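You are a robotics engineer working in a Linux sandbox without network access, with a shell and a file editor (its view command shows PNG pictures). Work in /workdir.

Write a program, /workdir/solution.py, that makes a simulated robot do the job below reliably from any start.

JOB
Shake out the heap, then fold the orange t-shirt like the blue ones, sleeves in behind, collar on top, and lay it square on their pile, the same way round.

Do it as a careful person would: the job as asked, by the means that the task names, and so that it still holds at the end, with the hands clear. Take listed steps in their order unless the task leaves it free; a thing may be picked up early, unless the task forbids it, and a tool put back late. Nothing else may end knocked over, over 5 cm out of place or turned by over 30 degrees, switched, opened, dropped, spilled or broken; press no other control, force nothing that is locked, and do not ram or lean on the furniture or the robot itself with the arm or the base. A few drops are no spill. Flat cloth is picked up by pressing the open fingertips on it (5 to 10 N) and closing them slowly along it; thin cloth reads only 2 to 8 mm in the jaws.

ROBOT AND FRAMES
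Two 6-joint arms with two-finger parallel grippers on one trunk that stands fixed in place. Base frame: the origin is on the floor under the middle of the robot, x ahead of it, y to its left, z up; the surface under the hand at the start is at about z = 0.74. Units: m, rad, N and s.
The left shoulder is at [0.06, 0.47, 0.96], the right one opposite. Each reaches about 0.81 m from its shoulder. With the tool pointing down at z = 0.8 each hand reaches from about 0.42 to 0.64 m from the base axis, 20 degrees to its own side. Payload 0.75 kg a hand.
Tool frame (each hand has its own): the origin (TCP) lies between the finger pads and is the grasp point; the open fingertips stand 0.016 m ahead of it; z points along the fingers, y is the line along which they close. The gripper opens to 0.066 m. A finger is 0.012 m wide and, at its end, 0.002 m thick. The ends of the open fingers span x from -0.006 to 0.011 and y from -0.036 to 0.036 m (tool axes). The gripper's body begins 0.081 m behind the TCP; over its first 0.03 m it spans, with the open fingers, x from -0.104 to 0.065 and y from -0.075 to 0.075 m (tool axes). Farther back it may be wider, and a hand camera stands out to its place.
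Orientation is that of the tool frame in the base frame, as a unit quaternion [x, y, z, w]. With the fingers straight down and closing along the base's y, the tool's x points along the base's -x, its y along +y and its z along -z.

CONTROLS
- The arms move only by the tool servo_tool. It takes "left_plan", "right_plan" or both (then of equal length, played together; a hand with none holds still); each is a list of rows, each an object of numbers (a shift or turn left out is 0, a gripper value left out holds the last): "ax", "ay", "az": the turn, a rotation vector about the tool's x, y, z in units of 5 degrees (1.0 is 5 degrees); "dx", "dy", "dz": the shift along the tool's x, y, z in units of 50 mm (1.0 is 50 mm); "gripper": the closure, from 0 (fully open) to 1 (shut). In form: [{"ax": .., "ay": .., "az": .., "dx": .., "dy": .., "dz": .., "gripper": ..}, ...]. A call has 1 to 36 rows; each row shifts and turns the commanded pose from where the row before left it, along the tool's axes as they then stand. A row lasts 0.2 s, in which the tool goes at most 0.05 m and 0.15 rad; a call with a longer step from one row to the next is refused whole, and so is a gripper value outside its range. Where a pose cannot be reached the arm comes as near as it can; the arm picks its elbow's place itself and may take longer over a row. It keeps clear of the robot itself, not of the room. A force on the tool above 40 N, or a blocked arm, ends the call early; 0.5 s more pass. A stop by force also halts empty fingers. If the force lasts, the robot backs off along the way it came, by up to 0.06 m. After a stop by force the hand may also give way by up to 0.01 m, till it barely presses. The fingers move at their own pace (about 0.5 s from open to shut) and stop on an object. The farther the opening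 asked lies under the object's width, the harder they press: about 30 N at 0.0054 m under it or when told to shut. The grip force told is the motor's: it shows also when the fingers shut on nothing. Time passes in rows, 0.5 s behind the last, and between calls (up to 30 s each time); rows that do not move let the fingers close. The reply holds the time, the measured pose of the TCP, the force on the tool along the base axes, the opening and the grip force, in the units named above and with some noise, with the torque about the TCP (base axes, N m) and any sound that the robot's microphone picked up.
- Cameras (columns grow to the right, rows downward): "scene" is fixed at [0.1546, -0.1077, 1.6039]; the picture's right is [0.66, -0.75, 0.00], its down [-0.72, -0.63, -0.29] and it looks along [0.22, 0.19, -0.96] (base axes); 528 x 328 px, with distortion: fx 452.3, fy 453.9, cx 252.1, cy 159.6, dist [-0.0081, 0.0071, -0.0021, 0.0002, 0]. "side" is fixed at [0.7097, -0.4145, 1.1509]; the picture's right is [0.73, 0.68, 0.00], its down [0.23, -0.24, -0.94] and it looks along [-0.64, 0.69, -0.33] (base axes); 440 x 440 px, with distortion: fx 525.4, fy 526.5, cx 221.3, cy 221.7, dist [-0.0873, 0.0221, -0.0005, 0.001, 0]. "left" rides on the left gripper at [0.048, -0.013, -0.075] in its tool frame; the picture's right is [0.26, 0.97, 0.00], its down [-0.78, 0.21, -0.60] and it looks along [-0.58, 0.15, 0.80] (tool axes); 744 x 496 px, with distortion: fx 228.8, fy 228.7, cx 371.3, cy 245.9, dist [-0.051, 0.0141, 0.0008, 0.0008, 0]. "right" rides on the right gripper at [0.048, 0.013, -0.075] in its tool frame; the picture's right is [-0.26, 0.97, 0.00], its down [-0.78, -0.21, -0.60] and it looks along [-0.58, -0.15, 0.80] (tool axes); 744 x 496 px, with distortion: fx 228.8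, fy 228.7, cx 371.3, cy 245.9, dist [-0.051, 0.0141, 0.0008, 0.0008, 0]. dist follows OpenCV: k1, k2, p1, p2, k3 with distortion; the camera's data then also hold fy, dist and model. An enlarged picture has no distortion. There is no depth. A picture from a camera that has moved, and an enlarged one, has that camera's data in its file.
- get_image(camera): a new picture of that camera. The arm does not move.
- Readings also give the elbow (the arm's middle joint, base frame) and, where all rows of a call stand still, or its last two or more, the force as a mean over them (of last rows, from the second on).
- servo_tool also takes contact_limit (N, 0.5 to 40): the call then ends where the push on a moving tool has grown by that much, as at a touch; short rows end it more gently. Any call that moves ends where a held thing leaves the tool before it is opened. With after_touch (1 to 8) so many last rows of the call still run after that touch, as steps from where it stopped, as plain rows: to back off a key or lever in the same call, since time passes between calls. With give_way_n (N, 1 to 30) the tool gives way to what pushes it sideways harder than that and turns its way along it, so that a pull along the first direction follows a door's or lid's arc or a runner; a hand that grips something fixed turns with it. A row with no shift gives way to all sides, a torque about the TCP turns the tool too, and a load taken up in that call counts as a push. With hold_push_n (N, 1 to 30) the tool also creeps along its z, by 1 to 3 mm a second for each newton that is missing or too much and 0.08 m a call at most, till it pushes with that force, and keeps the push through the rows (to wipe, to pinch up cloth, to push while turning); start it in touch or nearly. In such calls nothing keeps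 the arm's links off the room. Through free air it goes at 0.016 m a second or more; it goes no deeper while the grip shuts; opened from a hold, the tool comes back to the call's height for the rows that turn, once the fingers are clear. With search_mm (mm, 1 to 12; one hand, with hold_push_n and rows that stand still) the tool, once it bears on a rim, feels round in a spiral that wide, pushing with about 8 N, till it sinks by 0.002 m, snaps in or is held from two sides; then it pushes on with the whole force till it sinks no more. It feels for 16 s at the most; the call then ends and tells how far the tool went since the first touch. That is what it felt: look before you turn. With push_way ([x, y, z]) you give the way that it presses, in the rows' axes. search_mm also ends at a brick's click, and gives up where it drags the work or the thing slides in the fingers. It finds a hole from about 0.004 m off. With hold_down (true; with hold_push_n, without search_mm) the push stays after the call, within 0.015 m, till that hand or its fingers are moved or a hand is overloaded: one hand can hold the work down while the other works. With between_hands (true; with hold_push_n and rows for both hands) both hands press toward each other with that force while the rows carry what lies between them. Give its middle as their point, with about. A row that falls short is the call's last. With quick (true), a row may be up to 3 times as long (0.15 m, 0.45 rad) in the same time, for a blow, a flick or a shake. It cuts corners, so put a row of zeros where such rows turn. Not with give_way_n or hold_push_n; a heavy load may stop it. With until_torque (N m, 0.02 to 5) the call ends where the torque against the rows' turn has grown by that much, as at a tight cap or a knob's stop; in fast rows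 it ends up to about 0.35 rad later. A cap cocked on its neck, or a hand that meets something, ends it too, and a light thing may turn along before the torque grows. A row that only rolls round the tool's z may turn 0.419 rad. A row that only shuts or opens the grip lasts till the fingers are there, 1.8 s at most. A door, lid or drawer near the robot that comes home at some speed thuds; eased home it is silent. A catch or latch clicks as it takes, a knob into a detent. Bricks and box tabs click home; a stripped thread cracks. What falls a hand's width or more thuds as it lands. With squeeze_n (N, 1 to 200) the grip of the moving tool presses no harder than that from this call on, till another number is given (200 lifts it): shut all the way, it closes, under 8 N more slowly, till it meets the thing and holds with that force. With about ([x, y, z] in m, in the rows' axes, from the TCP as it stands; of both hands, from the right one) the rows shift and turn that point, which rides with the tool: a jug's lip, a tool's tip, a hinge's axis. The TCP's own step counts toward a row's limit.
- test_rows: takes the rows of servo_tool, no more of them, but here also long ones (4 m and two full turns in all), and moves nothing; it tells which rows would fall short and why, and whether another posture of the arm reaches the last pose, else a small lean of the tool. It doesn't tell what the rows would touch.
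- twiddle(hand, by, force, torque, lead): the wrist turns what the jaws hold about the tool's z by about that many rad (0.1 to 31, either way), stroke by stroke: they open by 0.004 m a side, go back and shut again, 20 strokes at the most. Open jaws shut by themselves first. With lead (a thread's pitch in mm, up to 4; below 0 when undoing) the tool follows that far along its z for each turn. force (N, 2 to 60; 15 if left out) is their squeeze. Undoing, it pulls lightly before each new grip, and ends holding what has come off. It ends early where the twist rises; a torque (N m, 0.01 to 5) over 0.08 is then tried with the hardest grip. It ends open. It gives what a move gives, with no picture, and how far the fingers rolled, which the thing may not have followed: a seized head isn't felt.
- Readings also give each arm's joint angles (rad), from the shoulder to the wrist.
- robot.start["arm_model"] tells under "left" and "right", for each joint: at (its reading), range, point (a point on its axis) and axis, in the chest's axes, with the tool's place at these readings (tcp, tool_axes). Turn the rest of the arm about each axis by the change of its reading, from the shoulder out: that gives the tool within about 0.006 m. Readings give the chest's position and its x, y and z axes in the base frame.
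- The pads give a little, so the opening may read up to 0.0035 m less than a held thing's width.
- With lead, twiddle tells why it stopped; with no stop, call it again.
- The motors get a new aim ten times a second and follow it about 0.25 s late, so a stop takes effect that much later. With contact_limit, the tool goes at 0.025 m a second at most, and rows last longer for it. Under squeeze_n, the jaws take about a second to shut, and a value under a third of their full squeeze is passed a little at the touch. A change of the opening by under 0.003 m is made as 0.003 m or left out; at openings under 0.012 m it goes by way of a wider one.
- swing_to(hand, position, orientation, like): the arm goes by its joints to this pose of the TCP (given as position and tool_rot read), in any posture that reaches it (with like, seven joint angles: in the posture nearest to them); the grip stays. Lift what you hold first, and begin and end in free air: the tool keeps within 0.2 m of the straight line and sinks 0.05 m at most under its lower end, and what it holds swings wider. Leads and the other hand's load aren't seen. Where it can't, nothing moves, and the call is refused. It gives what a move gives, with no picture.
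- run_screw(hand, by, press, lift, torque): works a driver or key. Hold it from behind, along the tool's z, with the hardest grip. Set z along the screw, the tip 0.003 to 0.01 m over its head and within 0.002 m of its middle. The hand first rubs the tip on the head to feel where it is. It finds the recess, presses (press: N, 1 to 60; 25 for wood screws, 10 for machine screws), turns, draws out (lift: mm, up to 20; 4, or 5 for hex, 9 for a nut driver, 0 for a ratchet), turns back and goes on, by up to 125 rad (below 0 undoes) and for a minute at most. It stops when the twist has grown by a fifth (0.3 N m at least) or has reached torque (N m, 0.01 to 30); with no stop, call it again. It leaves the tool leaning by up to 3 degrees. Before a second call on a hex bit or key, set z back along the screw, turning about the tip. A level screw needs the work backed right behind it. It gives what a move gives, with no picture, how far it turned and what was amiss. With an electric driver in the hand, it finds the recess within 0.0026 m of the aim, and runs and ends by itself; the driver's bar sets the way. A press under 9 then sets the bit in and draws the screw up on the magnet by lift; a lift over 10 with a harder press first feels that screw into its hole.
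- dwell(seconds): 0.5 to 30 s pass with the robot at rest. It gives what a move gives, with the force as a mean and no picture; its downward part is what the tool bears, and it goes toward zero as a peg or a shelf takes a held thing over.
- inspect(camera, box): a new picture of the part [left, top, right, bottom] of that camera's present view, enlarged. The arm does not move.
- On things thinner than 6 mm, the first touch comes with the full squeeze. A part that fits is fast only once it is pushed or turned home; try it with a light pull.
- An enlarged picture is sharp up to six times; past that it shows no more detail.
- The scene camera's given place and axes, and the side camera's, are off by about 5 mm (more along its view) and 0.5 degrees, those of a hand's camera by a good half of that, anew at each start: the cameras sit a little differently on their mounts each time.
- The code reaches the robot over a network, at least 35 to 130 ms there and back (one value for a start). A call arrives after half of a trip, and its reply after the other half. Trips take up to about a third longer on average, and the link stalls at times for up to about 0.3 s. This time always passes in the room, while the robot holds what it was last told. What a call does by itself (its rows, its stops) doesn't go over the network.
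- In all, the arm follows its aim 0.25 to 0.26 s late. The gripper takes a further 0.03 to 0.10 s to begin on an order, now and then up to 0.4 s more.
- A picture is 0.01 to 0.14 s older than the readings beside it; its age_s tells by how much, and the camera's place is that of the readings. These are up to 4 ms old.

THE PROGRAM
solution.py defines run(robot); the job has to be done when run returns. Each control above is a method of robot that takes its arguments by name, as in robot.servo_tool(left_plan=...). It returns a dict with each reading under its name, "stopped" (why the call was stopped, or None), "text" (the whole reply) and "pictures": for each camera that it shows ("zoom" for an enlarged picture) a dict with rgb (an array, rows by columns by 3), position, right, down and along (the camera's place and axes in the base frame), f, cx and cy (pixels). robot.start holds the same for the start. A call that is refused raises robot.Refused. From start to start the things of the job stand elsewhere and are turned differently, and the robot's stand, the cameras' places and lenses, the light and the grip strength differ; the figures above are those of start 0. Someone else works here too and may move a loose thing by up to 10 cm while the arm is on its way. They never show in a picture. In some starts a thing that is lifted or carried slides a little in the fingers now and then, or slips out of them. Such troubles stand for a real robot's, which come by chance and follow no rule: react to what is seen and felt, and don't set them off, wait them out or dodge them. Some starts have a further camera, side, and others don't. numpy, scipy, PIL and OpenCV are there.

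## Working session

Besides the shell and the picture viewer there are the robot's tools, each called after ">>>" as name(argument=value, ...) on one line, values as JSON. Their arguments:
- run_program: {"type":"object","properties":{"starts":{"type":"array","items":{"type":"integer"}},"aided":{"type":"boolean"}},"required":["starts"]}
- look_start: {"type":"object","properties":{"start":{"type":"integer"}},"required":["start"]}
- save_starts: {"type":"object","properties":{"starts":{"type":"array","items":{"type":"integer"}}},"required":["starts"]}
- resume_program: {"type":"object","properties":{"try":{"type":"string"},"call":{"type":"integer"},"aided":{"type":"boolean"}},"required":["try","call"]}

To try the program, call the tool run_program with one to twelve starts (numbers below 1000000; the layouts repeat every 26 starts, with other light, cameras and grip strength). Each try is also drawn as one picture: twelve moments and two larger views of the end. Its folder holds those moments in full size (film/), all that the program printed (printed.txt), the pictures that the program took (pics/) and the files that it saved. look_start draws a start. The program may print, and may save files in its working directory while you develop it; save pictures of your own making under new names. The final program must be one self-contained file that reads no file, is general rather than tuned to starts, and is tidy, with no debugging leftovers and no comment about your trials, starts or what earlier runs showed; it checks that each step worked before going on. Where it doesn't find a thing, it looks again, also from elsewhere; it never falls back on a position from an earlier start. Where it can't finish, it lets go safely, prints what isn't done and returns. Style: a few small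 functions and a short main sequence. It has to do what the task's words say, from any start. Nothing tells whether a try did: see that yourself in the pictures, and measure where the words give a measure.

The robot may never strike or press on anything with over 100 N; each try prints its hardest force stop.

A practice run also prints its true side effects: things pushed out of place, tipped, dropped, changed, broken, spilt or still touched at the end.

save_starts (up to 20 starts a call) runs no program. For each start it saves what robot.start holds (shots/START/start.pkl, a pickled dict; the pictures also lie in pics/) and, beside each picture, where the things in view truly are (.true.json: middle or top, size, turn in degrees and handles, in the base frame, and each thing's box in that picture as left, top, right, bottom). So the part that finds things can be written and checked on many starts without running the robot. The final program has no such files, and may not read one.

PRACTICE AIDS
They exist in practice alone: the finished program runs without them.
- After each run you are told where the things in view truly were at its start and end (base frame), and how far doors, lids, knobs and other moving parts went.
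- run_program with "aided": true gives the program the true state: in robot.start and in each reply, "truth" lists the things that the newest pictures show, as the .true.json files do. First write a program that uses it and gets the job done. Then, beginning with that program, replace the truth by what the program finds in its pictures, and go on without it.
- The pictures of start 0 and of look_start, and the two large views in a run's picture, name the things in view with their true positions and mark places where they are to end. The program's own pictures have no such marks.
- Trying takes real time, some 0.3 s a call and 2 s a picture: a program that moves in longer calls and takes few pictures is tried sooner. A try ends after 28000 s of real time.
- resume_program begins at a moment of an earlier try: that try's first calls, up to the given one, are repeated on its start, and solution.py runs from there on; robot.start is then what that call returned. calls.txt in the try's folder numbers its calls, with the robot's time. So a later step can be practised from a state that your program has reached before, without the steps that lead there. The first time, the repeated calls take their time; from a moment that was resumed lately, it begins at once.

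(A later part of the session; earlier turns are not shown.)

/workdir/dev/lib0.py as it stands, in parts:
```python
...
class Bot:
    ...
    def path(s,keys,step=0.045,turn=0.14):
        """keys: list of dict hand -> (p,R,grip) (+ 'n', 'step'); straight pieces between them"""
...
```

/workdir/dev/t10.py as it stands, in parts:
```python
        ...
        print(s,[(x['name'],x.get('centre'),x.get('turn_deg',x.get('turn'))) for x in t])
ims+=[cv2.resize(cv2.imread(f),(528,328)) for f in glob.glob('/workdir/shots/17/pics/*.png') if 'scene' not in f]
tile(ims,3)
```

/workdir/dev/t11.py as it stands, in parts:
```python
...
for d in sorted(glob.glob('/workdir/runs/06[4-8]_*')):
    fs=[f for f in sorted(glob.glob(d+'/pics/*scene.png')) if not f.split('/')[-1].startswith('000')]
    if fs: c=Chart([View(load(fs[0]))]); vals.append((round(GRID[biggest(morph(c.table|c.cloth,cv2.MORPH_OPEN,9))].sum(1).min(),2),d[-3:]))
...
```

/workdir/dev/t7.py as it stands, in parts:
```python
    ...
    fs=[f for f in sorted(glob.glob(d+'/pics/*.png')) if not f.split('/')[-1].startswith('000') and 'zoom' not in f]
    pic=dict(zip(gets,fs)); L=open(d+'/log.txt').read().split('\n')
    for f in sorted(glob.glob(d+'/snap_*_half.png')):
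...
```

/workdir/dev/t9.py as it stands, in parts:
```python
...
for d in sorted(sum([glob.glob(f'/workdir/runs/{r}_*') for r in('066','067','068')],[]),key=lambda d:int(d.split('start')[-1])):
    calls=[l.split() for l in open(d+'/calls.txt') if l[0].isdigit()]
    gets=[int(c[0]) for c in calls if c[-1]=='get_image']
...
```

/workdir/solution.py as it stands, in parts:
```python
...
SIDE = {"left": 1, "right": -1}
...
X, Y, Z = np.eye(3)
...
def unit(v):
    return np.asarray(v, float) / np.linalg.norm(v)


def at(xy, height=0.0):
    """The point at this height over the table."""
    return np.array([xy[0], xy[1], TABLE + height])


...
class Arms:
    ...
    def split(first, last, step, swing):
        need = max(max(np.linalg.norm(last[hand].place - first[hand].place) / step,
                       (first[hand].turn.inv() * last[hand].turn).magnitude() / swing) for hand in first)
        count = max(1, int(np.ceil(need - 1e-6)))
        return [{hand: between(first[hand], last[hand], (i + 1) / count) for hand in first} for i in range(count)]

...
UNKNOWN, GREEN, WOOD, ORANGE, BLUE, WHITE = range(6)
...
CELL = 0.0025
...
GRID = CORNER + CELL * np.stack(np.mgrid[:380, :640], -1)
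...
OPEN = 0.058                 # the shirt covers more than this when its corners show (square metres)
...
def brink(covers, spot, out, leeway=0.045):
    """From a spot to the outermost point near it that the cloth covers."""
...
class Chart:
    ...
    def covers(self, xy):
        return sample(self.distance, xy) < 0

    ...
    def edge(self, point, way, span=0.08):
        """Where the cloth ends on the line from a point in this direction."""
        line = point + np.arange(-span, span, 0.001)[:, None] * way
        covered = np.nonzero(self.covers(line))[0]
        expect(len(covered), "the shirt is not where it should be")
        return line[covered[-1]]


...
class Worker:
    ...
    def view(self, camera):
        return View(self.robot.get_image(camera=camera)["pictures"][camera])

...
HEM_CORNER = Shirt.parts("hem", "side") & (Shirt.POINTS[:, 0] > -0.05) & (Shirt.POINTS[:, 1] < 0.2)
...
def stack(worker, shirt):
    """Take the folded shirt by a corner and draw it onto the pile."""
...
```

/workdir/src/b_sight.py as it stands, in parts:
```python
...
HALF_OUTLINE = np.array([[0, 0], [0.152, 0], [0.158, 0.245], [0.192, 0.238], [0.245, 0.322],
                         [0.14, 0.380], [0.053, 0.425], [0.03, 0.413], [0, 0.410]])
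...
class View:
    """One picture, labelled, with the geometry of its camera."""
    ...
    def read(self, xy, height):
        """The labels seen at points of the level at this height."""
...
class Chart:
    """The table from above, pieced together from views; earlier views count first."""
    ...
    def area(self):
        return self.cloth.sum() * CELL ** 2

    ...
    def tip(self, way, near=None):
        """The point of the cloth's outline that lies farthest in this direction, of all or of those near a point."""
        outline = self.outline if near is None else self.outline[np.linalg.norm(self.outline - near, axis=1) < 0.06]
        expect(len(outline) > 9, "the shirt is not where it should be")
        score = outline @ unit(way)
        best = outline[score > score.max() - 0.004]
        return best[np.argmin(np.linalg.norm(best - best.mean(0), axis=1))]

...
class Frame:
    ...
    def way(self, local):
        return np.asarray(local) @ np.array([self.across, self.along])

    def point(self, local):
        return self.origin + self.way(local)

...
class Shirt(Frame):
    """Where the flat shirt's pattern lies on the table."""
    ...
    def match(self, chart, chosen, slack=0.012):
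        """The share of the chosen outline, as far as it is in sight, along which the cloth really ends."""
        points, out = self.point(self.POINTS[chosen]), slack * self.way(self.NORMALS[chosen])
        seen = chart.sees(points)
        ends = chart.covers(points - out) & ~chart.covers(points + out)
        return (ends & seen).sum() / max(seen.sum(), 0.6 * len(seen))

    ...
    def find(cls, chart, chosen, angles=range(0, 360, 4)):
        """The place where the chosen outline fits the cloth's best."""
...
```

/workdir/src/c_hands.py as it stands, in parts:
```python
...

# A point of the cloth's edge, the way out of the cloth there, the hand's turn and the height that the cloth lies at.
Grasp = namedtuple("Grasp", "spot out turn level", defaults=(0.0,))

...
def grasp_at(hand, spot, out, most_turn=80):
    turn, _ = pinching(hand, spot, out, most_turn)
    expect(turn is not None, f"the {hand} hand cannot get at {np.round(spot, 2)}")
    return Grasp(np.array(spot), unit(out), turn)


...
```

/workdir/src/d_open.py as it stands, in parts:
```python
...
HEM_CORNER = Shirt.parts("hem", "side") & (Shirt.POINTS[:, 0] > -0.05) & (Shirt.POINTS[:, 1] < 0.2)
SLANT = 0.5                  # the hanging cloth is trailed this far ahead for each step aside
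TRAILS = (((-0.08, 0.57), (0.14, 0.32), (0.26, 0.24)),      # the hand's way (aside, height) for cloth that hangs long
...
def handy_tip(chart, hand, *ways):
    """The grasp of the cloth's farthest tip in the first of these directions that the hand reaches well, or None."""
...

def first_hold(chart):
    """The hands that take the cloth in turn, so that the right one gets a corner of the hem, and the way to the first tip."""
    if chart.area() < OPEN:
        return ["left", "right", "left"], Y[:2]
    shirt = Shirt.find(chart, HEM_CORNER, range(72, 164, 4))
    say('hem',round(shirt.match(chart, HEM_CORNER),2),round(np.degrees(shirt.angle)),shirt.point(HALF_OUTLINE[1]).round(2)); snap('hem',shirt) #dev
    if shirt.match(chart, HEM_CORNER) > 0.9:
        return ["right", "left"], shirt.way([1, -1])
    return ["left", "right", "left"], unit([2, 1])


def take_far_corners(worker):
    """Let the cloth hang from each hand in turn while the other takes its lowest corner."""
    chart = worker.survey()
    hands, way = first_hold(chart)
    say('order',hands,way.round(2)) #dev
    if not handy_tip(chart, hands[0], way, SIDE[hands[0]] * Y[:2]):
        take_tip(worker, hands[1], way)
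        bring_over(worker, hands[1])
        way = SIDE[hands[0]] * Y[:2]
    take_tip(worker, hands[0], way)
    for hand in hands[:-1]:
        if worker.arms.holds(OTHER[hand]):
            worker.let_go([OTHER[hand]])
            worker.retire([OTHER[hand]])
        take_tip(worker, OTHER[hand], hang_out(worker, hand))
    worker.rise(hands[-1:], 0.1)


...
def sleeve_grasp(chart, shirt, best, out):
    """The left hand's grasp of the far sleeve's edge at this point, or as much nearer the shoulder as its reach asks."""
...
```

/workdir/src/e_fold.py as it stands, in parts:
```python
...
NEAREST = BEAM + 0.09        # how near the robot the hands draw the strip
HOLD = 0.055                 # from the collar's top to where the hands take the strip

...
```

View /workdir/t.png

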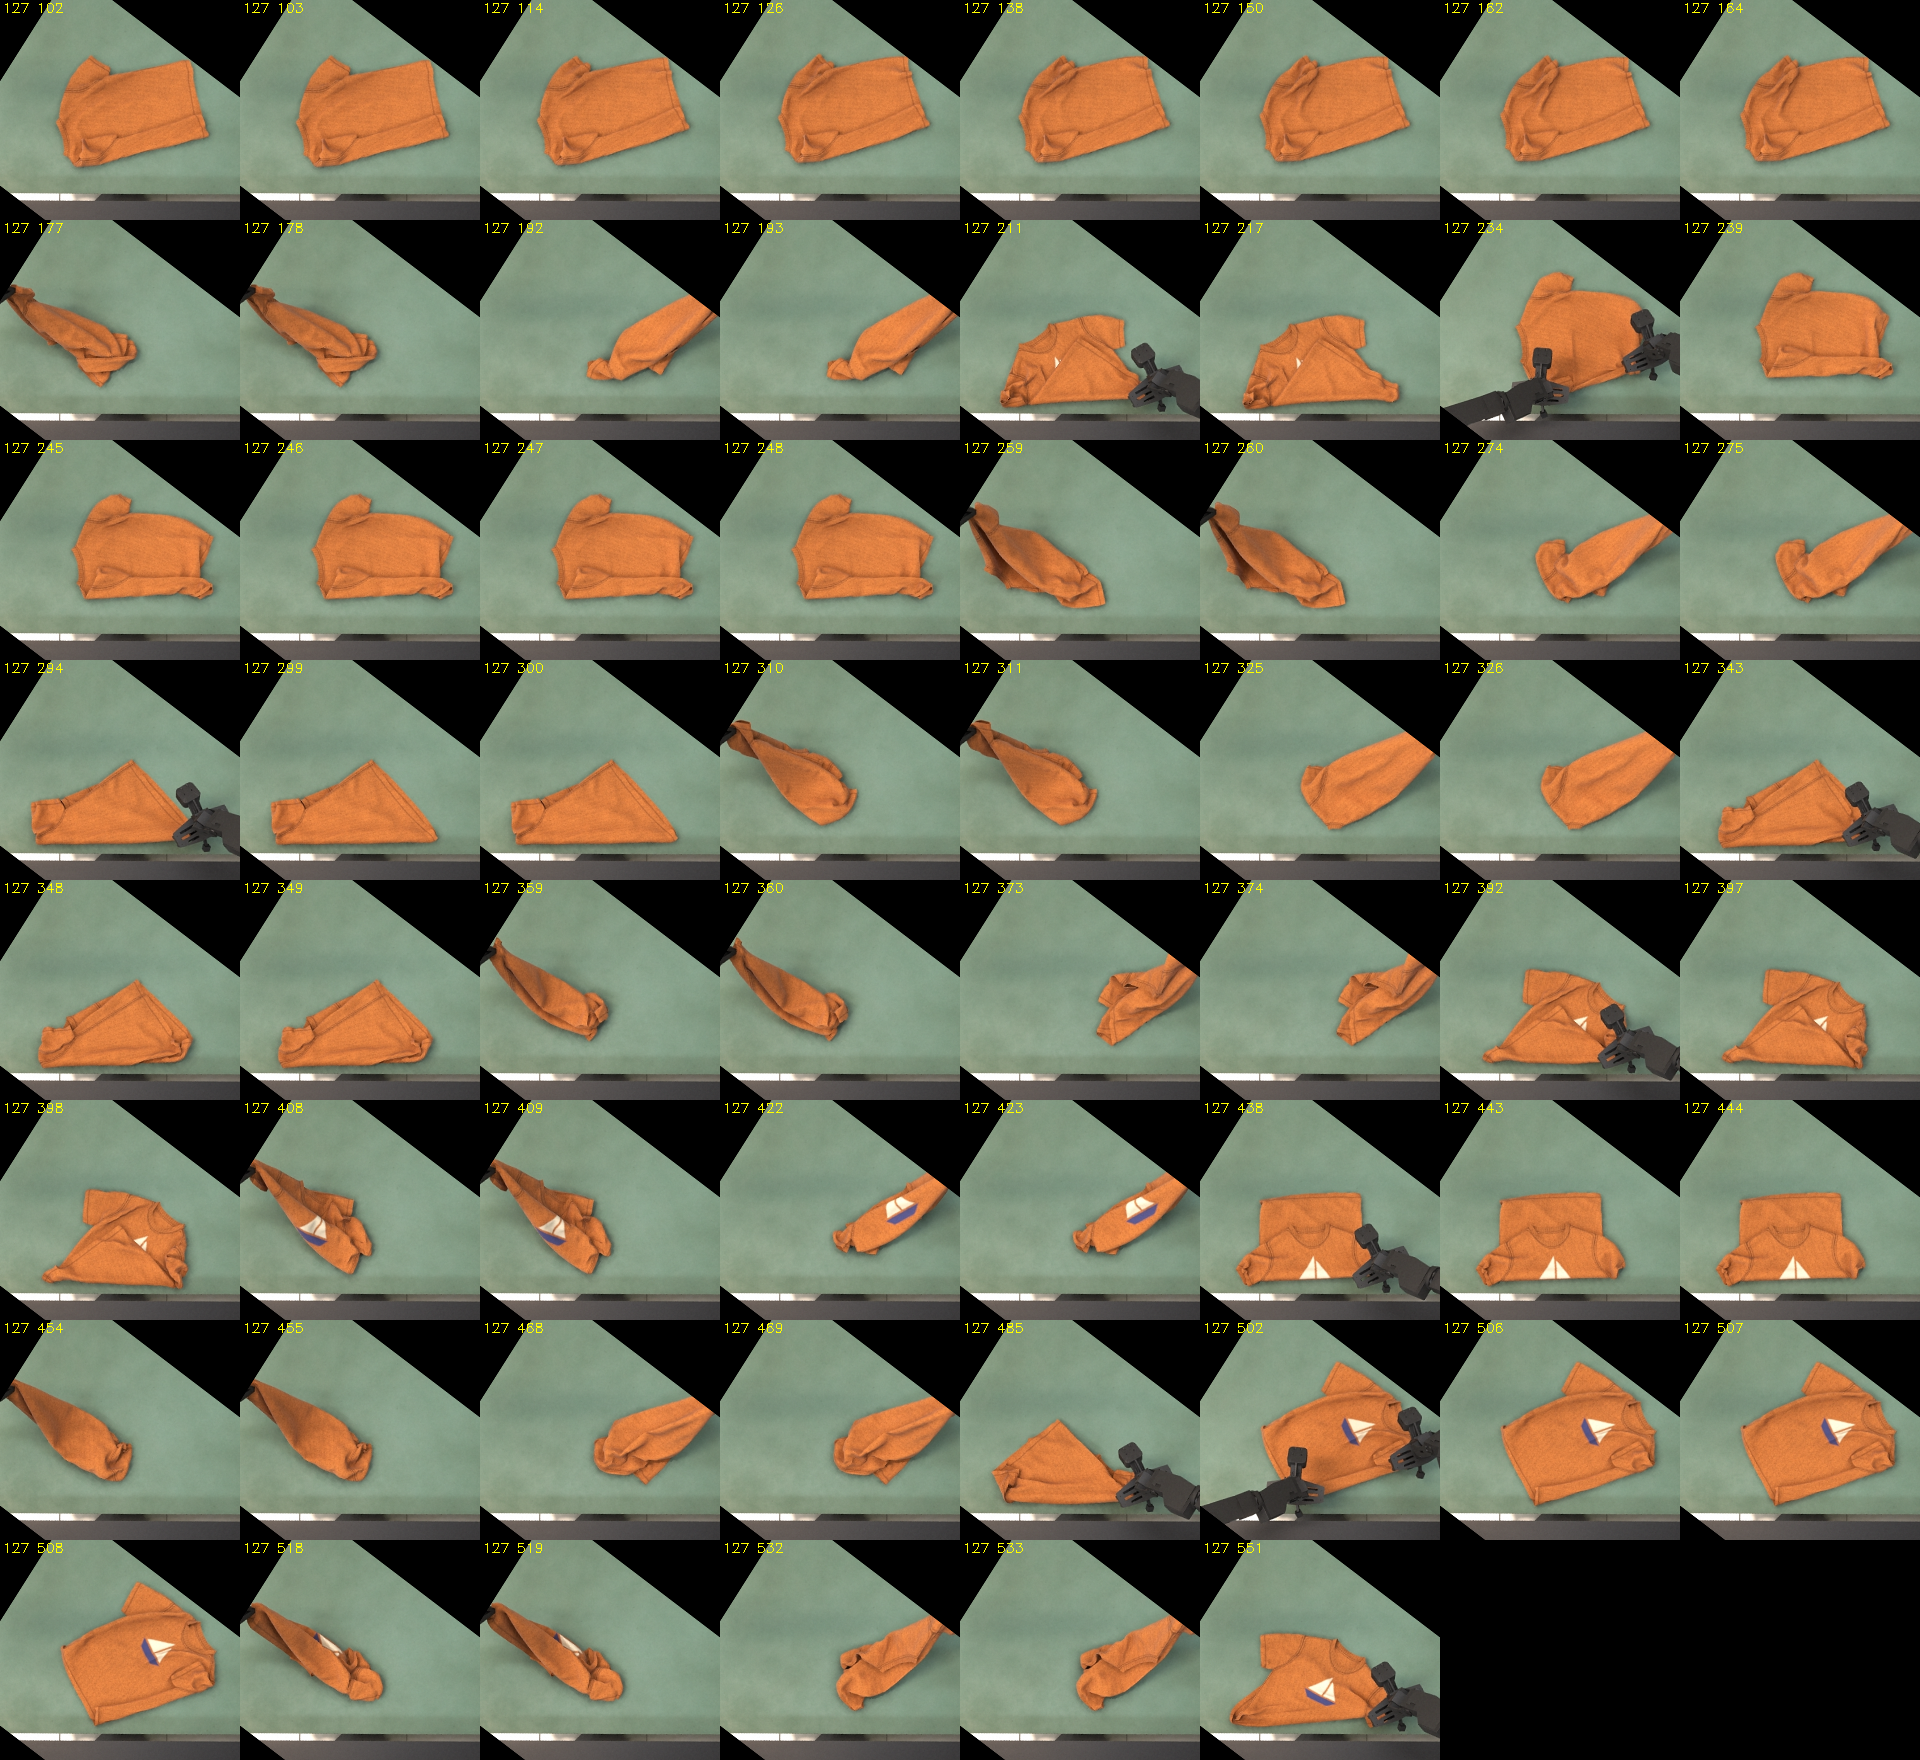

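```bash
cd /workdir && grep -n "^OPEN" src/*.py && sed -n '/^class Shirt/,/^class Box/p' src/b_sight.py | grep -v '#dev$' | head -90; cat > /tmp/h.py <<'E'
import sys,glob,json,cv2,re,time,numpy as np
sys.path.insert(0,'/workdir')
from solution import *
def load(f):
    c=json.load(open(f[:-4]+'.json')); c['rgb']=cv2.imread(f)[:,:,::-1].copy(); return c
F=[f'/workdir/runs/071_start127/pics/{k}_scene.png' for k in '164 248 300 349 398 444 508'.split()]+['/workdir/runs/071_start130/pics/142_scene.png']
for d in sorted(glob.glob('/workdir/runs/06[4-9]_start*')):
    L=open(d+'/log.txt').read(); calls=[int(x) for x in re.findall(r'STEP shake_out (\d+)',L)][1:]
    fs=sorted(glob.glob(d+'/pics/*scene.png'))
    C=[l.split() for l in open(d+'/calls.txt')]
    for c in calls:
        # index of the scene picture: count scene pictures by order of get_image calls
        pics=sorted(f for f in glob.glob(d+'/pics/*.png') if not f.split('/')[-1].startswith('000'))
        n=sum(1 for l in C if l and l[0].isdigit() and int(l[0])<=c and l[-1]=='get_image')
        nxt=[f for f in pics[n:] if f.endswith('scene.png')]
        if nxt: F.append(nxt[0])
ims=[]
for f in F[:56]:
    p=load(f); v=View(p); ch=Chart([v])
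    xs=np.arange(0.78,0.15,-0.003); ys=np.arange(0.36,-0.36,-0.003)
    P=np.stack(np.broadcast_arrays(xs[:,None],ys[None,:],np.full((1,1),0.745)),-1)
    q=(P-v.place)@v.axes.T; px=(q[...,:2]/q[...,2:]*v.lens.diagonal()[:2]+v.lens[:2,2]).astype('f4')
    im=cv2.remap(p['rgb'][:,:,::-1].copy(),px[...,0],px[...,1],cv2.INTER_LINEAR)
    pt=lambda xy:(int((0.36-xy[1])/0.003),int((0.78-xy[0])/0.003))
    txt='%.3f'%ch.area(); t=time.time()
    for angles,col in ((range(72,164,4),(0,255,0)),(range(164,432,4),(255,0,0))):
        try:
            sh=Shirt.find(ch,HEM_CORNER,angles); m=sh.match(ch,HEM_CORNER); txt+=' %.2f'%m
            if m>0.9:
                w=sh.way([1,-1]); tip=ch.tip(w); cv2.circle(im,pt(sh.point(HALF_OUTLINE[1])),6,col,1); cv2.arrowedLine(im,pt(tip),pt(tip+0.05*unit(w)),col,2); break
        except Trouble as e: txt+=' T'
    cv2.putText(im,f.split('/')[-3][-3:]+' '+f.split('/')[-1][:3]+' '+txt,(2,12),0,.42,(0,255,255)); ims.append(im)
print(len(F),time.time()-t)
while len(ims)%7: ims.append(ims[0]*0)
cv2.imwrite('/workdir/t.png',np.vstack([np.hstack(ims[i:i+7]) for i in range(0,len(ims),7)]))
E
timeout 400 python /tmp/h.py
```

```text
src/b_sight.py:16:OPEN = 0.058                 # the shirt covers more than this when its corners show (square metres)
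class Shirt(Frame):
    """Where the flat shirt's pattern lies on the table."""
    POINTS, NORMALS, NAMES = pattern()

    @classmethod
    def parts(cls, *names, side=0):
        """A mask of the pattern's points: these parts on both sides, or on the right (1) or left (-1) one."""
        return np.isin(cls.NAMES, names) & (cls.POINTS[:, 0] * side >= 0)

    def match(self, chart, chosen, slack=0.012):
        """The share of the chosen outline, as far as it is in sight, along which the cloth really ends."""
        points, out = self.point(self.POINTS[chosen]), slack * self.way(self.NORMALS[chosen])
        seen = chart.sees(points)
        ends = chart.covers(points - out) & ~chart.covers(points + out)
        return (ends & seen).sum() / max(seen.sum(), 0.6 * len(seen))

    def sleeve_tucked(self, chart, least):
        """Whether the right sleeve is seen to end less than this far from the shirt's middle."""
        return chart.sees(self.point(HALF_OUTLINE[4:5])).all() and self.local(chart.outline)[:, 0].max(initial=0) < least

    def refined(self, chart, chosen):
        seen = chart.sees(self.point(self.POINTS[chosen]))

        def misfit(trial):
            return seen * sample(chart.distance, Shirt(trial[:2], trial[2]).point(self.POINTS[chosen])) / 0.003
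        found = least_squares(misfit, [*self.origin, self.angle], loss="cauchy", x_scale=0.01, jac=slopes(misfit)).x
        return Shirt(found[:2], found[2])

    @classmethod
    def find(cls, chart, chosen, angles=range(0, 360, 4)):
        """The place where the chosen outline fits the cloth's best."""
        middle = cls.POINTS[chosen].mean(0)
        sign = cv2.resize((np.clip(-chart.distance / 0.01, -1, 1) * ~chart.hidden).astype("f4"), None, fx=0.5, fy=0.5)
        best = (-np.inf, None)
        for angle in np.radians(angles):
            trial, kernel = cls([0, 0], angle), np.zeros((141, 141), "f4")
            for depth in (-0.01, 0.01):
                cells = np.round(trial.way(cls.POINTS[chosen] + depth * cls.NORMALS[chosen] - middle) / (2 * CELL))
                np.add.at(kernel, tuple(cells.astype(int).T + 70), -np.sign(depth))
            score = cv2.filter2D(sign, -1, kernel, borderType=cv2.BORDER_REPLICATE)
            row, column = np.unravel_index(score.argmax(), score.shape)
            if score.max() > best[0]:
                best = (score.max(), cls(GRID[2 * row, 2 * column] - trial.way(middle), angle))
        return best[1].refined(chart, chosen)


def board_rays(view):
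    """Rays to the outline of the board under the pile."""
    blue = biggest(view.labels == BLUE)
    blob = biggest(morph(np.isin(view.labels, (WOOD, BLUE, ORANGE)), cv2.MORPH_CLOSE, 5) & morph(blue, cv2.MORPH_DILATE, 81))
    bare = morph(view.labels == WOOD, cv2.MORPH_DILATE, 3) & ~morph(view.labels == BLUE, cv2.MORPH_DILATE, 5)
    return view.rays(rim(blob, view.labels == GREEN) & bare)


def wrist_axes(hand, pose):
    """The axes about which the errors of the wrist's joints turn the hand."""
    forearm, tool = arm_angles(hand, pose.place, pose.turn)[1].apply(Z), pose.turn.apply(Z)
    return np.array([forearm, tool, unit(np.cross(forearm, tool))])


def wrist_errors(views, axes):
    """The errors of the wrist's joints with which these views all show the pile's board as one rectangle."""
    rays = [board_rays(view) for view in views]
    if min(map(len, rays)) < 60:
        raise Trouble("the pile's board is not in sight")

    def misfit(trial):
        spots = np.vstack([view.land(Rotation.from_rotvec(trial[5:] @ joints).apply(seen), 0.006)
                           for view, seen, joints in zip(views, rays, axes)])
        outside = (np.abs(Frame(trial[:2], trial[2]).local(spots)) - trial[3:5]).max(1)
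        return np.r_[outside / 0.002, trial[5:] / [0.02, 0.02, 0.003]]
    middle, size, turn = cv2.minAreaRect(views[0].land(rays[0], 0.006).astype("f4"))
    found = [*middle, np.radians(turn), size[1] / 2, size[0] / 2, 0, 0, 0]
    for loss, scale in (("soft_l1", 3), ("cauchy", 1)):
        found = least_squares(misfit, found, loss=loss, f_scale=scale, x_scale=0.01).x
    return found[5:]
68 0.0733175277709961
```

View /workdir/t.png

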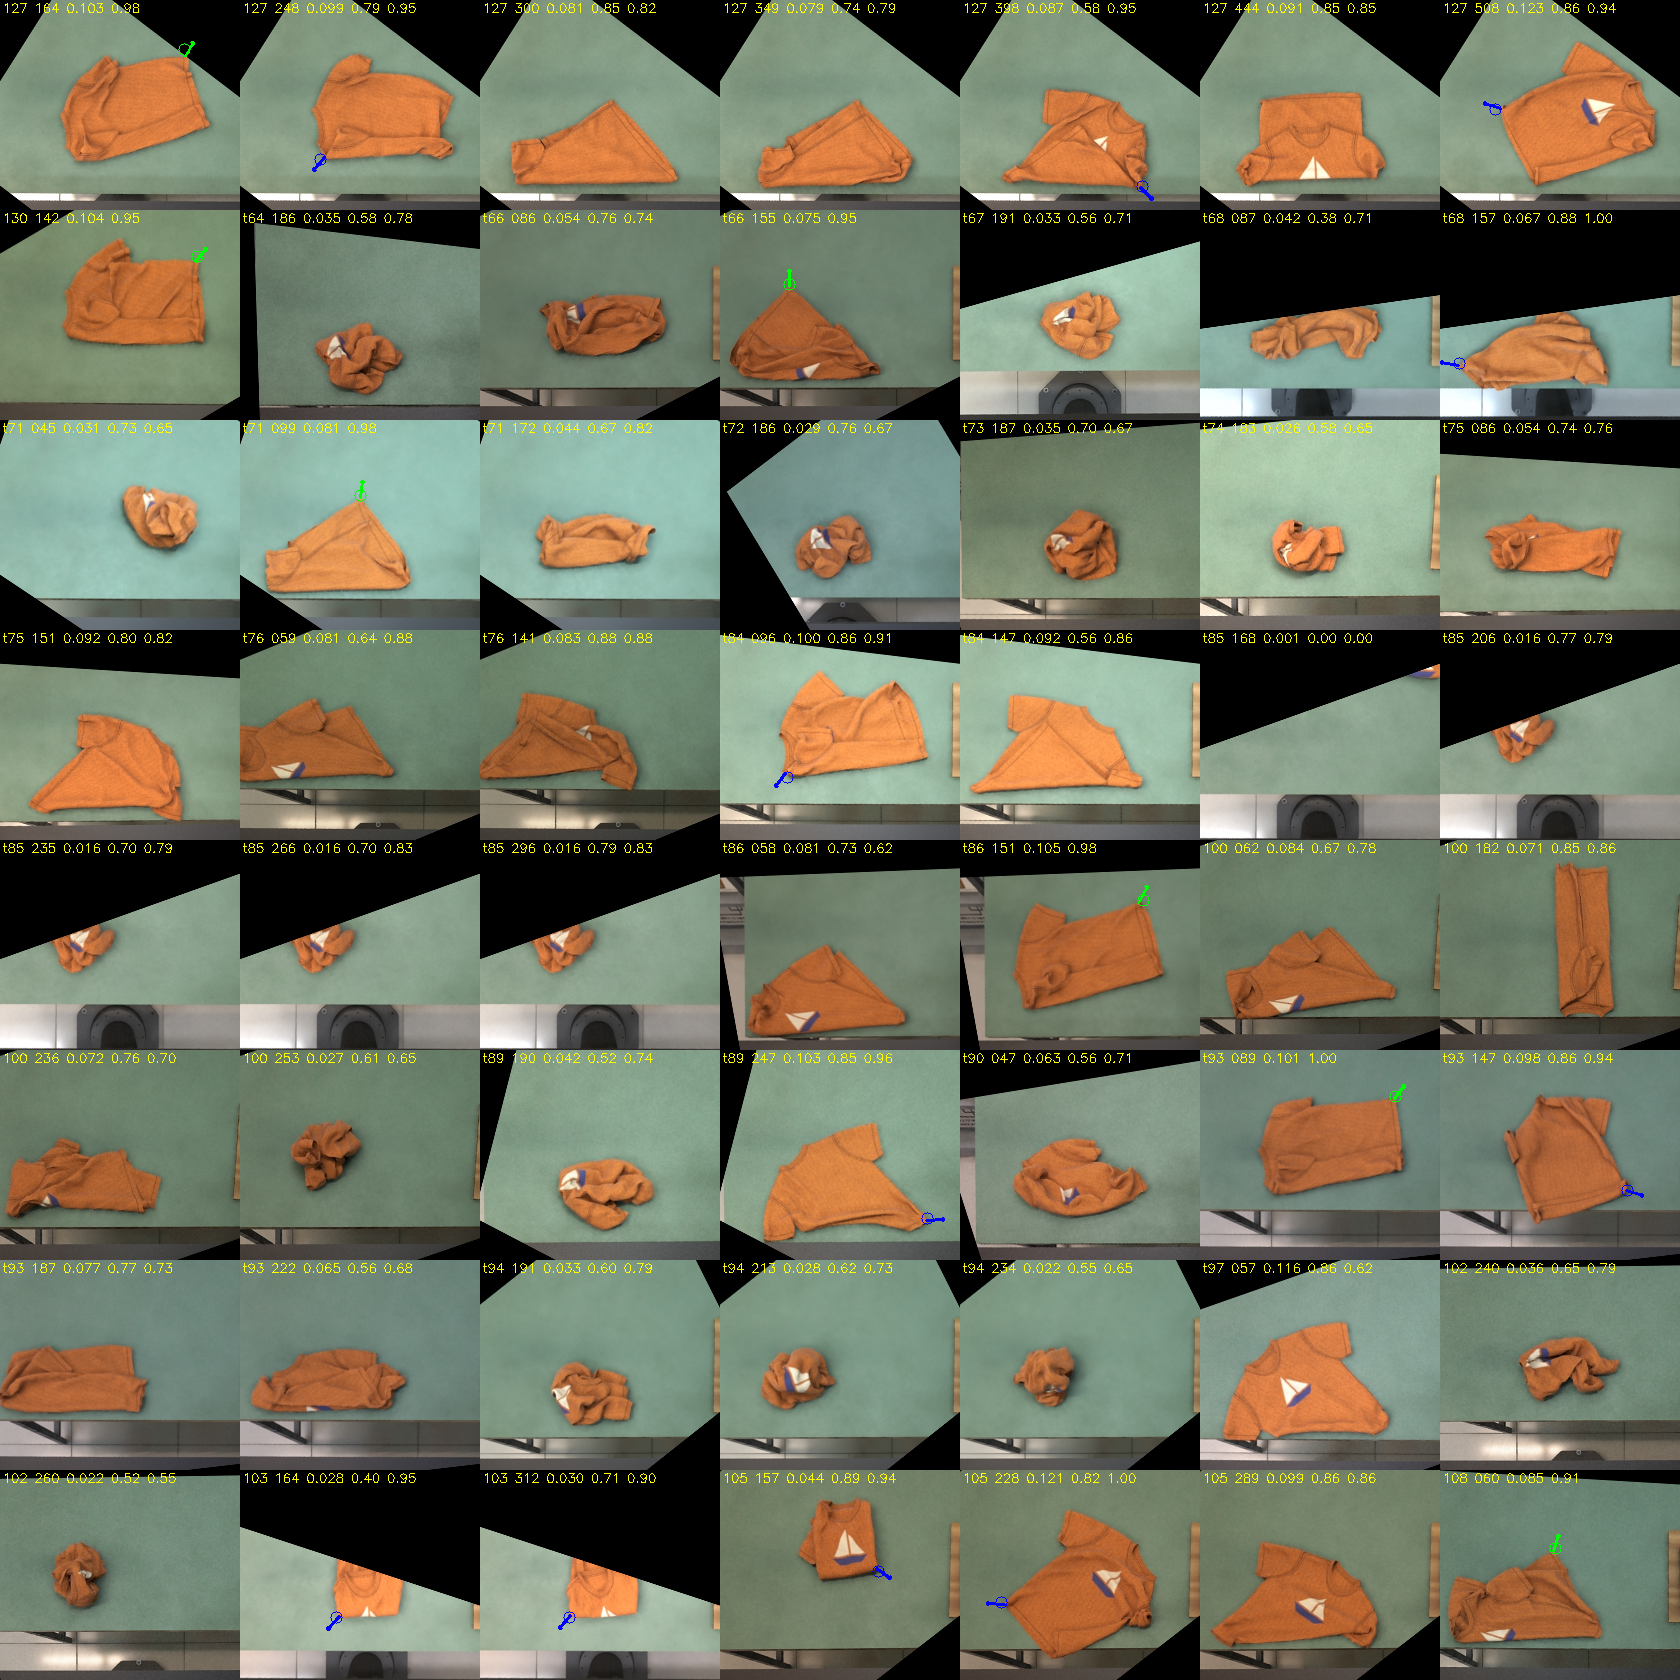

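```bash
cd /workdir && mkdir -p old/v071 && cp src/*.py solution.py old/v071/ && python - <<'E'
def sub(f,a,b):
    s=open(f).read(); assert s.count(a)==1,(f,a,s.count(a)); open(f,'w').write(s.replace(a,b))
sub('src/d_open.py','''    shirt = Shirt.find(chart, HEM_CORNER, range(72, 164, 4))
''','''    for angles in (range(72, 164, 4), range(180, 244, 4)):
        shirt = Shirt.find(chart, HEM_CORNER, angles)
''') 
s=open('src/d_open.py').read(); i=s.index('def first_hold'); j=s.index('def take_far_corners'); print(s[i:j]); print(s[j:j+900])
E
grep -n "def edge_shift" -A10 src/c_hands.py; grep -n "def fold_near_side" -A8 src/e_fold.py; grep -n "def fold_far_side" -A18 src/e_fold.py; grep -n "Grasp(" src/*.py; grep -n "_replace(" src/f_stack.py
```

```text
def first_hold(chart):
    """The hands that take the cloth in turn, so that the right one gets a corner of the hem, and the way to the first tip."""
    if chart.area() < OPEN:
        return ["left", "right", "left"], Y[:2]
    for angles in (range(72, 164, 4), range(180, 244, 4)):
        shirt = Shirt.find(chart, HEM_CORNER, angles)
    say('hem',round(shirt.match(chart, HEM_CORNER),2),round(np.degrees(shirt.angle)),shirt.point(HALF_OUTLINE[1]).round(2)); snap('hem',shirt) #dev
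    if shirt.match(chart, HEM_CORNER) > 0.9:
        return ["right", "left"], shirt.way([1, -1])
    return ["left", "right", "left"], unit([2, 1])



def take_far_corners(worker):
    """Let the cloth hang from each hand in turn while the other takes its lowest corner."""
    chart = worker.survey()
    hands, way = first_hold(chart)
    say('order',hands,way.round(2)) #dev
    if not handy_tip(chart, hands[0], way, SIDE[hands[0]] * Y[:2]):
        take_tip(worker, hands[1], way)
        bring_over(worker, hands[1])
        way = SIDE[hands[0]] * Y[:2]
    take_tip(worker, hands[0], way)
    for hand in hands[:-1]:
        if worker.arms.holds(OTHER[hand]):
            worker.let_go([OTHER[hand]])
            worker.retire([OTHER[hand]])
        take_tip(worker, OTHER[hand], hang_out(worker, hand))
    worker.rise(hands[-1:], 0.1)


def shake_out(worker, _):
    """Shake the shirt, stretch it between two far corners and lay it down; the right hand keeps its corner."""
    def both(x, height):
        middle = worker.near_edge - 0.15
 
75:    def edge_shift(self, hand, grasp, leeway):
76-        """From the expected point of the cloth's edge to where the hand's own camera sees it."""
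77-        view = self.view(hand)
78-        return brink(lambda xy: view.read(xy, grasp.level + 0.004) == ORANGE, grasp.spot, grasp.out, leeway)
79-
80-    def pinch(self, grasps, inset=0.011, grip=0.4, depth=0.009, leeway=0.045):
81-        """Press the open fingertips on the cloth's edge and close them along it."""
82-        place, way = {}, {}
83-        for hand, grasp in grasps.items():
84-            way[hand] = grasp.turn.apply(Z)
85-            slant = np.abs(grasp.turn.apply([X, Y])[:, 2]) @ [0.008, 1.4 * HALF_JAW * (1 - grip)]
26:def fold_near_side(worker, shirt, overhang):
27-    """Turn the flank that the hands hold over onto the back."""
28-    ends = {hand: shirt.point([held - STRIP, shirt.local(worker.arms.tips(hand)[:2])[1]])
29-            for hand, held in (("left", 0.114 + overhang), ("right", 0.11))}
30-    turn_over(worker, ends, {"left": 0, "right": 0})
31-    worker.brush_off({hand: shirt.across for hand in HANDS})
32-
33-
34-def near_crease(chart, shirt):
82:def fold_far_side(worker, _):
83-    """Take the other sleeve and hem corner and turn them over onto the back."""
84-    chart, shirt = find_half_done(worker, Untidy)
85-    up = shirt.way(unit([2, 1]))
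86-    grasps = {"left": sleeve_grasp(chart, shirt, chart.tip(up, shirt.point([0.22, 0.31])), up),
87-              "right": grasp_at("right", chart.edge(shirt.point([0.152, 0.018]), shirt.across, 0.04), shirt.across, 50)}
88-    worker.pinch(grasps)
89-    crease = near_crease(worker.glance(), shirt)[0]
90-    ends = {}
91-    for hand, width in (("left", STRIP + 0.006), ("right", STRIP)):
92-        across, along = shirt.local(grasps[hand].spot - 0.011 * grasps[hand].out)
93-        ends[hand] = worker.arms.tips(hand)[:2] + 2 * (crease(along) + width - across) * shirt.across
94-    turn_over(worker, ends, {hand: 2 * skew(grasps[hand].turn, shirt.across) for hand in HANDS})
95-    worker.brush_off({hand: -shirt.across for hand in HANDS})
96-    return shirt
97-
98-
99-def find_strip(worker, shirt):
100-    """The chart and outline of the shirt with both sides folded in."""
src/c_hands.py:18:    return Grasp(np.array(spot), unit(out), turn)
src/d_open.py:18:            return Grasp(chart.tip(way), way, turn)
src/e_fold.py:154:        grasps[hand] = Grasp(spot, out, from_aside(-out, 8))
src/f_stack.py:123:    worker.pinch({"right": Grasp(corner, out, leaning(-out, 0.2) * down(heading(out) + np.pi / 2))}, inset=BITE, grip=0.25)
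184:    worker.pinch({"right": grasp_at("right", spot, out)._replace(level=PILE)}, inset=BITE, grip=0.25, depth=0.003)
226:        worker.pinch({"right": grasp_at("right", middle, out)._replace(spot=spot, level=PILE + 0.003)}, np.linalg.norm(spot - middle))
```

```bash
cd /workdir && grep -h "^PILE\|^END\|^strip" runs/069_start1{14,15,16,17,18,19,20,24,25,26}/log.txt | cut -c1-120 | head -50; python - <<'E'
def sub(f,a,b):
    s=open(f).read(); assert s.count(a)==1,(f,a,s.count(a)); open(f,'w').write(s.replace(a,b))
s=open('src/d_open.py').read(); i=s.index('def first_hold'); j=s.index('def take_far_corners')
s=s[:i]+'''def first_hold(chart):
    """The hands that take the cloth in turn, so that the right one gets a corner of the hem, and the way to the first tip."""
    if chart.area() < OPEN:
        return ["left", "right", "left"], Y[:2]
    for angles in (range(72, 164, 4), range(180, 244, 4)):
        shirt = Shirt.find(chart, HEM_CORNER, angles)
        if shirt.match(chart, HEM_CORNER) > 0.9:
            return ["right", "left"], shirt.way(unit([1, -1]))
    left_end = (np.linalg.norm(GRID[chart.cloth] - chart.tip(Y[:2]), axis=1) < 0.12).sum() * CELL ** 2
    return ["right", "left"], Y[:2] if left_end < POINTED else unit([1, -1])


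'''+s[j:]
open('src/d_open.py','w').write(s)
sub('src/d_open.py','SLANT = 0.5 ','POINTED = 0.008              # a corner of the hem, folded along the shirt\'s diagonal, has less cloth than this near its tip\nSLANT = 0.5 ')
sub('src/d_open.py','    if not handy_tip(chart, hands[0], way, SIDE[hands[0]] * Y[:2]):\n','    if way[1] * SIDE[hands[1]] > 0.6 or not handy_tip(chart, hands[0], way, SIDE[hands[0]] * Y[:2]):\n')
sub('src/c_hands.py','''# A point of the cloth's edge, the way out of the cloth there, the hand's turn and the height that the cloth lies at.
Grasp = namedtuple("Grasp", "spot out turn level", defaults=(0.0,))''','''# A point of the cloth's edge, the way out of the cloth there, the hand's turn, the height that the cloth lies at
# and, for a point that has to keep its distance from a corner, the way from it to that corner.
Grasp = namedtuple("Grasp", "spot out turn level corner", defaults=(0.0, None))''')
sub('src/c_hands.py','''        view = self.view(hand)
        return brink(lambda xy: view.read(xy, grasp.level + 0.004) == ORANGE, grasp.spot, grasp.out, leeway)
''','''        def covers(xy):
            return view.read(xy, grasp.level + 0.004) == ORANGE
        view = self.view(hand)
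        shift = brink(covers, grasp.spot, grasp.out, leeway)
        if grasp.corner is None:
            return shift
        aside = unit(grasp.corner)
        return shift + brink(covers, grasp.spot + shift + grasp.corner - 0.015 * grasp.out, aside, leeway) @ aside * aside
''')
sub('src/e_fold.py','''    grasps = {"left": sleeve_grasp(chart, shirt, chart.tip(up, shirt.point([0.22, 0.31])), up),
              "right": grasp_at("right", chart.edge(shirt.point([0.152, 0.018]), shirt.across, 0.04), shirt.across, 50)}
''','''    side = grasp_at("right", chart.edge(shirt.point([0.152, HEM]), shirt.across, 0.04), shirt.across, 50)
    grasps = {"left": sleeve_grasp(chart, shirt, chart.tip(up, shirt.point([0.22, 0.31])), up),
              "right": side._replace(corner=-HEM * shirt.along)}
''')
sub('src/e_fold.py','HOLD = 0.055 ','HEM = 0.021                  # from the hem to where the second side is pinched\nHOLD = 0.055 ')
sub('src/e_fold.py','(("left", 0.114 + overhang), ("right", 0.11))','(("left", 0.126 + overhang), ("right", 0.118))')
E
cp old/v071/solution.py /tmp/sol071.py; ./mkfinal; grep -n "\bHEM\b" solution.py
python - <<'E'
s=open('/tmp/h.py').read()
a=s.index('    for angles,col'); b=s.index("    cv2.putText(im,f.split")
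s=s[:a]+'''    if ch.area()<OPEN: continue
    hands,w=first_hold(ch); tip=ch.tip(w); over=w[1]*SIDE[hands[1]]>0.6 or not handy_tip(ch,hands[0],w,SIDE[hands[0]]*Y[:2])
    txt+=' %.4f'%((np.linalg.norm(GRID[ch.cloth]-ch.tip(Y[:2]),axis=1)<0.12).sum()*CELL**2)
    h=hands[1] if over else hands[0]; g=handy_tip(ch,h,w)
    cv2.arrowedLine(im,pt(tip),pt(tip+0.05*unit(w)),((255,0,0) if over else (0,255,0)) if g else (0,0,255),2)
'''+s[b:]
open('/tmp/h2.py','w').write(s.replace('F[:56]','F'))
E
timeout 400 python /tmp/h2.py
```

```text
strip [0.419, -0.035, 105.408, 0.189, 0.439, 0.907]
strip [0.45, -0.052, 176.221, 0.187, 0.434, 0.904]
PILE [0.392, -0.416, -0.698, 0.196, 0.222, 0.901]
PILE [0.392, -0.415, -0.639, 0.195, 0.222, 0.896]
END [0.399, -0.419, 0.008, 0.195, 0.225, 0.916] off [0.006 0.007] turn 0.6 edges 0.007
strip [0.402, -0.028, 104.217, 0.176, 0.44, 0.9]
strip [0.446, -0.051, 176.992, 0.177, 0.441, 0.892]
PILE [0.401, -0.557, 1.115, 0.185, 0.22, 0.917]
PILE [0.401, -0.557, 1.151, 0.185, 0.22, 0.913]
END [0.414, -0.567, -0.543, 0.193, 0.225, 0.899] off [0.011 0.013] turn -1.7 edges 0.014
strip [0.434, -0.04, 99.822, 0.175, 0.44, 0.911]
strip [0.462, -0.062, 178.535, 0.172, 0.455, 0.894]
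PILE [0.422, -0.626, 3.831, 0.188, 0.223, 0.903]
PILE [0.419, -0.626, 3.676, 0.186, 0.22, 0.91]
PILE [0.422, -0.627, 3.289, 0.188, 0.223, 0.901]
PILE [0.42, -0.625, 3.316, 0.186, 0.222, 0.905]
END [0.416, -0.625, 2.002, 0.196, 0.227, 0.858] off [-0.001 -0.004] turn -1.3 edges 0.011
strip [0.433, -0.017, 105.663, 0.175, 0.447, 0.903]
strip [0.5, -0.07, 179.554, 0.18, 0.447, 0.864]
PILE [0.446, -0.561, 0.168, 0.185, 0.22, 0.922]
PILE [0.446, -0.561, 0.231, 0.185, 0.22, 0.922]
END [0.446, -0.555, 6.506, 0.192, 0.241, 0.846] off [-0.006  0.002] turn 6.3 edges 0.011
strip [0.405, -0.019, 105.546, 0.175, 0.434, 0.875]
strip [0.471, -0.049, 181.684, 0.179, 0.441, 0.874]
PILE [0.464, -0.459, 1.497, 0.186, 0.222, 0.906]
PILE [0.463, -0.459, 1.465, 0.187, 0.22, 0.916]
END [0.462, -0.458, 6.111, 0.198, 0.228, 0.86] off [-0.    -0.001] turn 4.6 edges 0.006
strip [0.469, -0.03, 107.273, 0.194, 0.436, 0.904]
strip [0.528, -0.071, 180.369, 0.188, 0.44, 0.926]
PILE [0.491, -0.511, -0.785, 0.186, 0.221, 0.918]
PILE [0.49, -0.511, -0.954, 0.187, 0.223, 0.905]
END [0.499, -0.514, -1.041, 0.207, 0.224, 0.902] off [0.003 0.008] turn -0.1 edges 0.013
strip [0.39, -0.014, 109.34, 0.175, 0.439, 0.894]
strip [0.442, -0.047, 180.855, 0.177, 0.448, 0.87]
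PILE [0.45, -0.461, 0.298, 0.186, 0.222, 0.918]
PILE [0.45, -0.461, 0.06, 0.185, 0.223, 0.922]
END [0.455, -0.468, -1.423, 0.194, 0.225, 0.865] off [0.006 0.005] turn -1.5 edges 0.009
strip [0.415, -0.038, 100.163, 0.176, 0.441, 0.913]
strip [0.46, -0.056, 180.257, 0.175, 0.452, 0.892]
PILE [0.46, -0.553, 0.673, 0.187, 0.223, 0.902]
PILE [0.46, -0.554, 0.7, 0.186, 0.222, 0.913]
END [0.458, -0.559, 2.719, 0.193, 0.226, 0.841] off [ 0.005 -0.002] turn 2.0 edges 0.008
strip [0.425, -0.024, 106.778, 0.167, 0.437, 0.918]
strip [0.481, -0.048, 180.048, 0.163, 0.445, 0.926]
PILE [0.456, -0.558, 1.061, 0.187, 0.22, 0.912]
PILE [0.455, -0.557, 1.595, 0.186, 0.221, 0.91]
END [0.458, -0.558, 5.003, 0.186, 0.221, 0.876] off [0.001 0.004] turn 3.4 edges 0.004
strip [0.422, -0.029, 102.237, 0.185, 0.432, 0.871]
strip [0.467, -0.053, 179.701, 0.176, 0.442, 0.908]
PILE [0.454, -0.469, -0.384, 0.191, 0.225, 0.922]
1366 solution.py
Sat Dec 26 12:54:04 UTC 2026
933:HEM = 0.021                  # from the hem to where the second side is pinched
1010:    side = grasp_at("right", chart.edge(shirt.point([0.152, HEM]), shirt.across, 0.04), shirt.across, 50)
1012:              "right": side._replace(corner=-HEM * shirt.along)}
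68 0.13789987564086914
```

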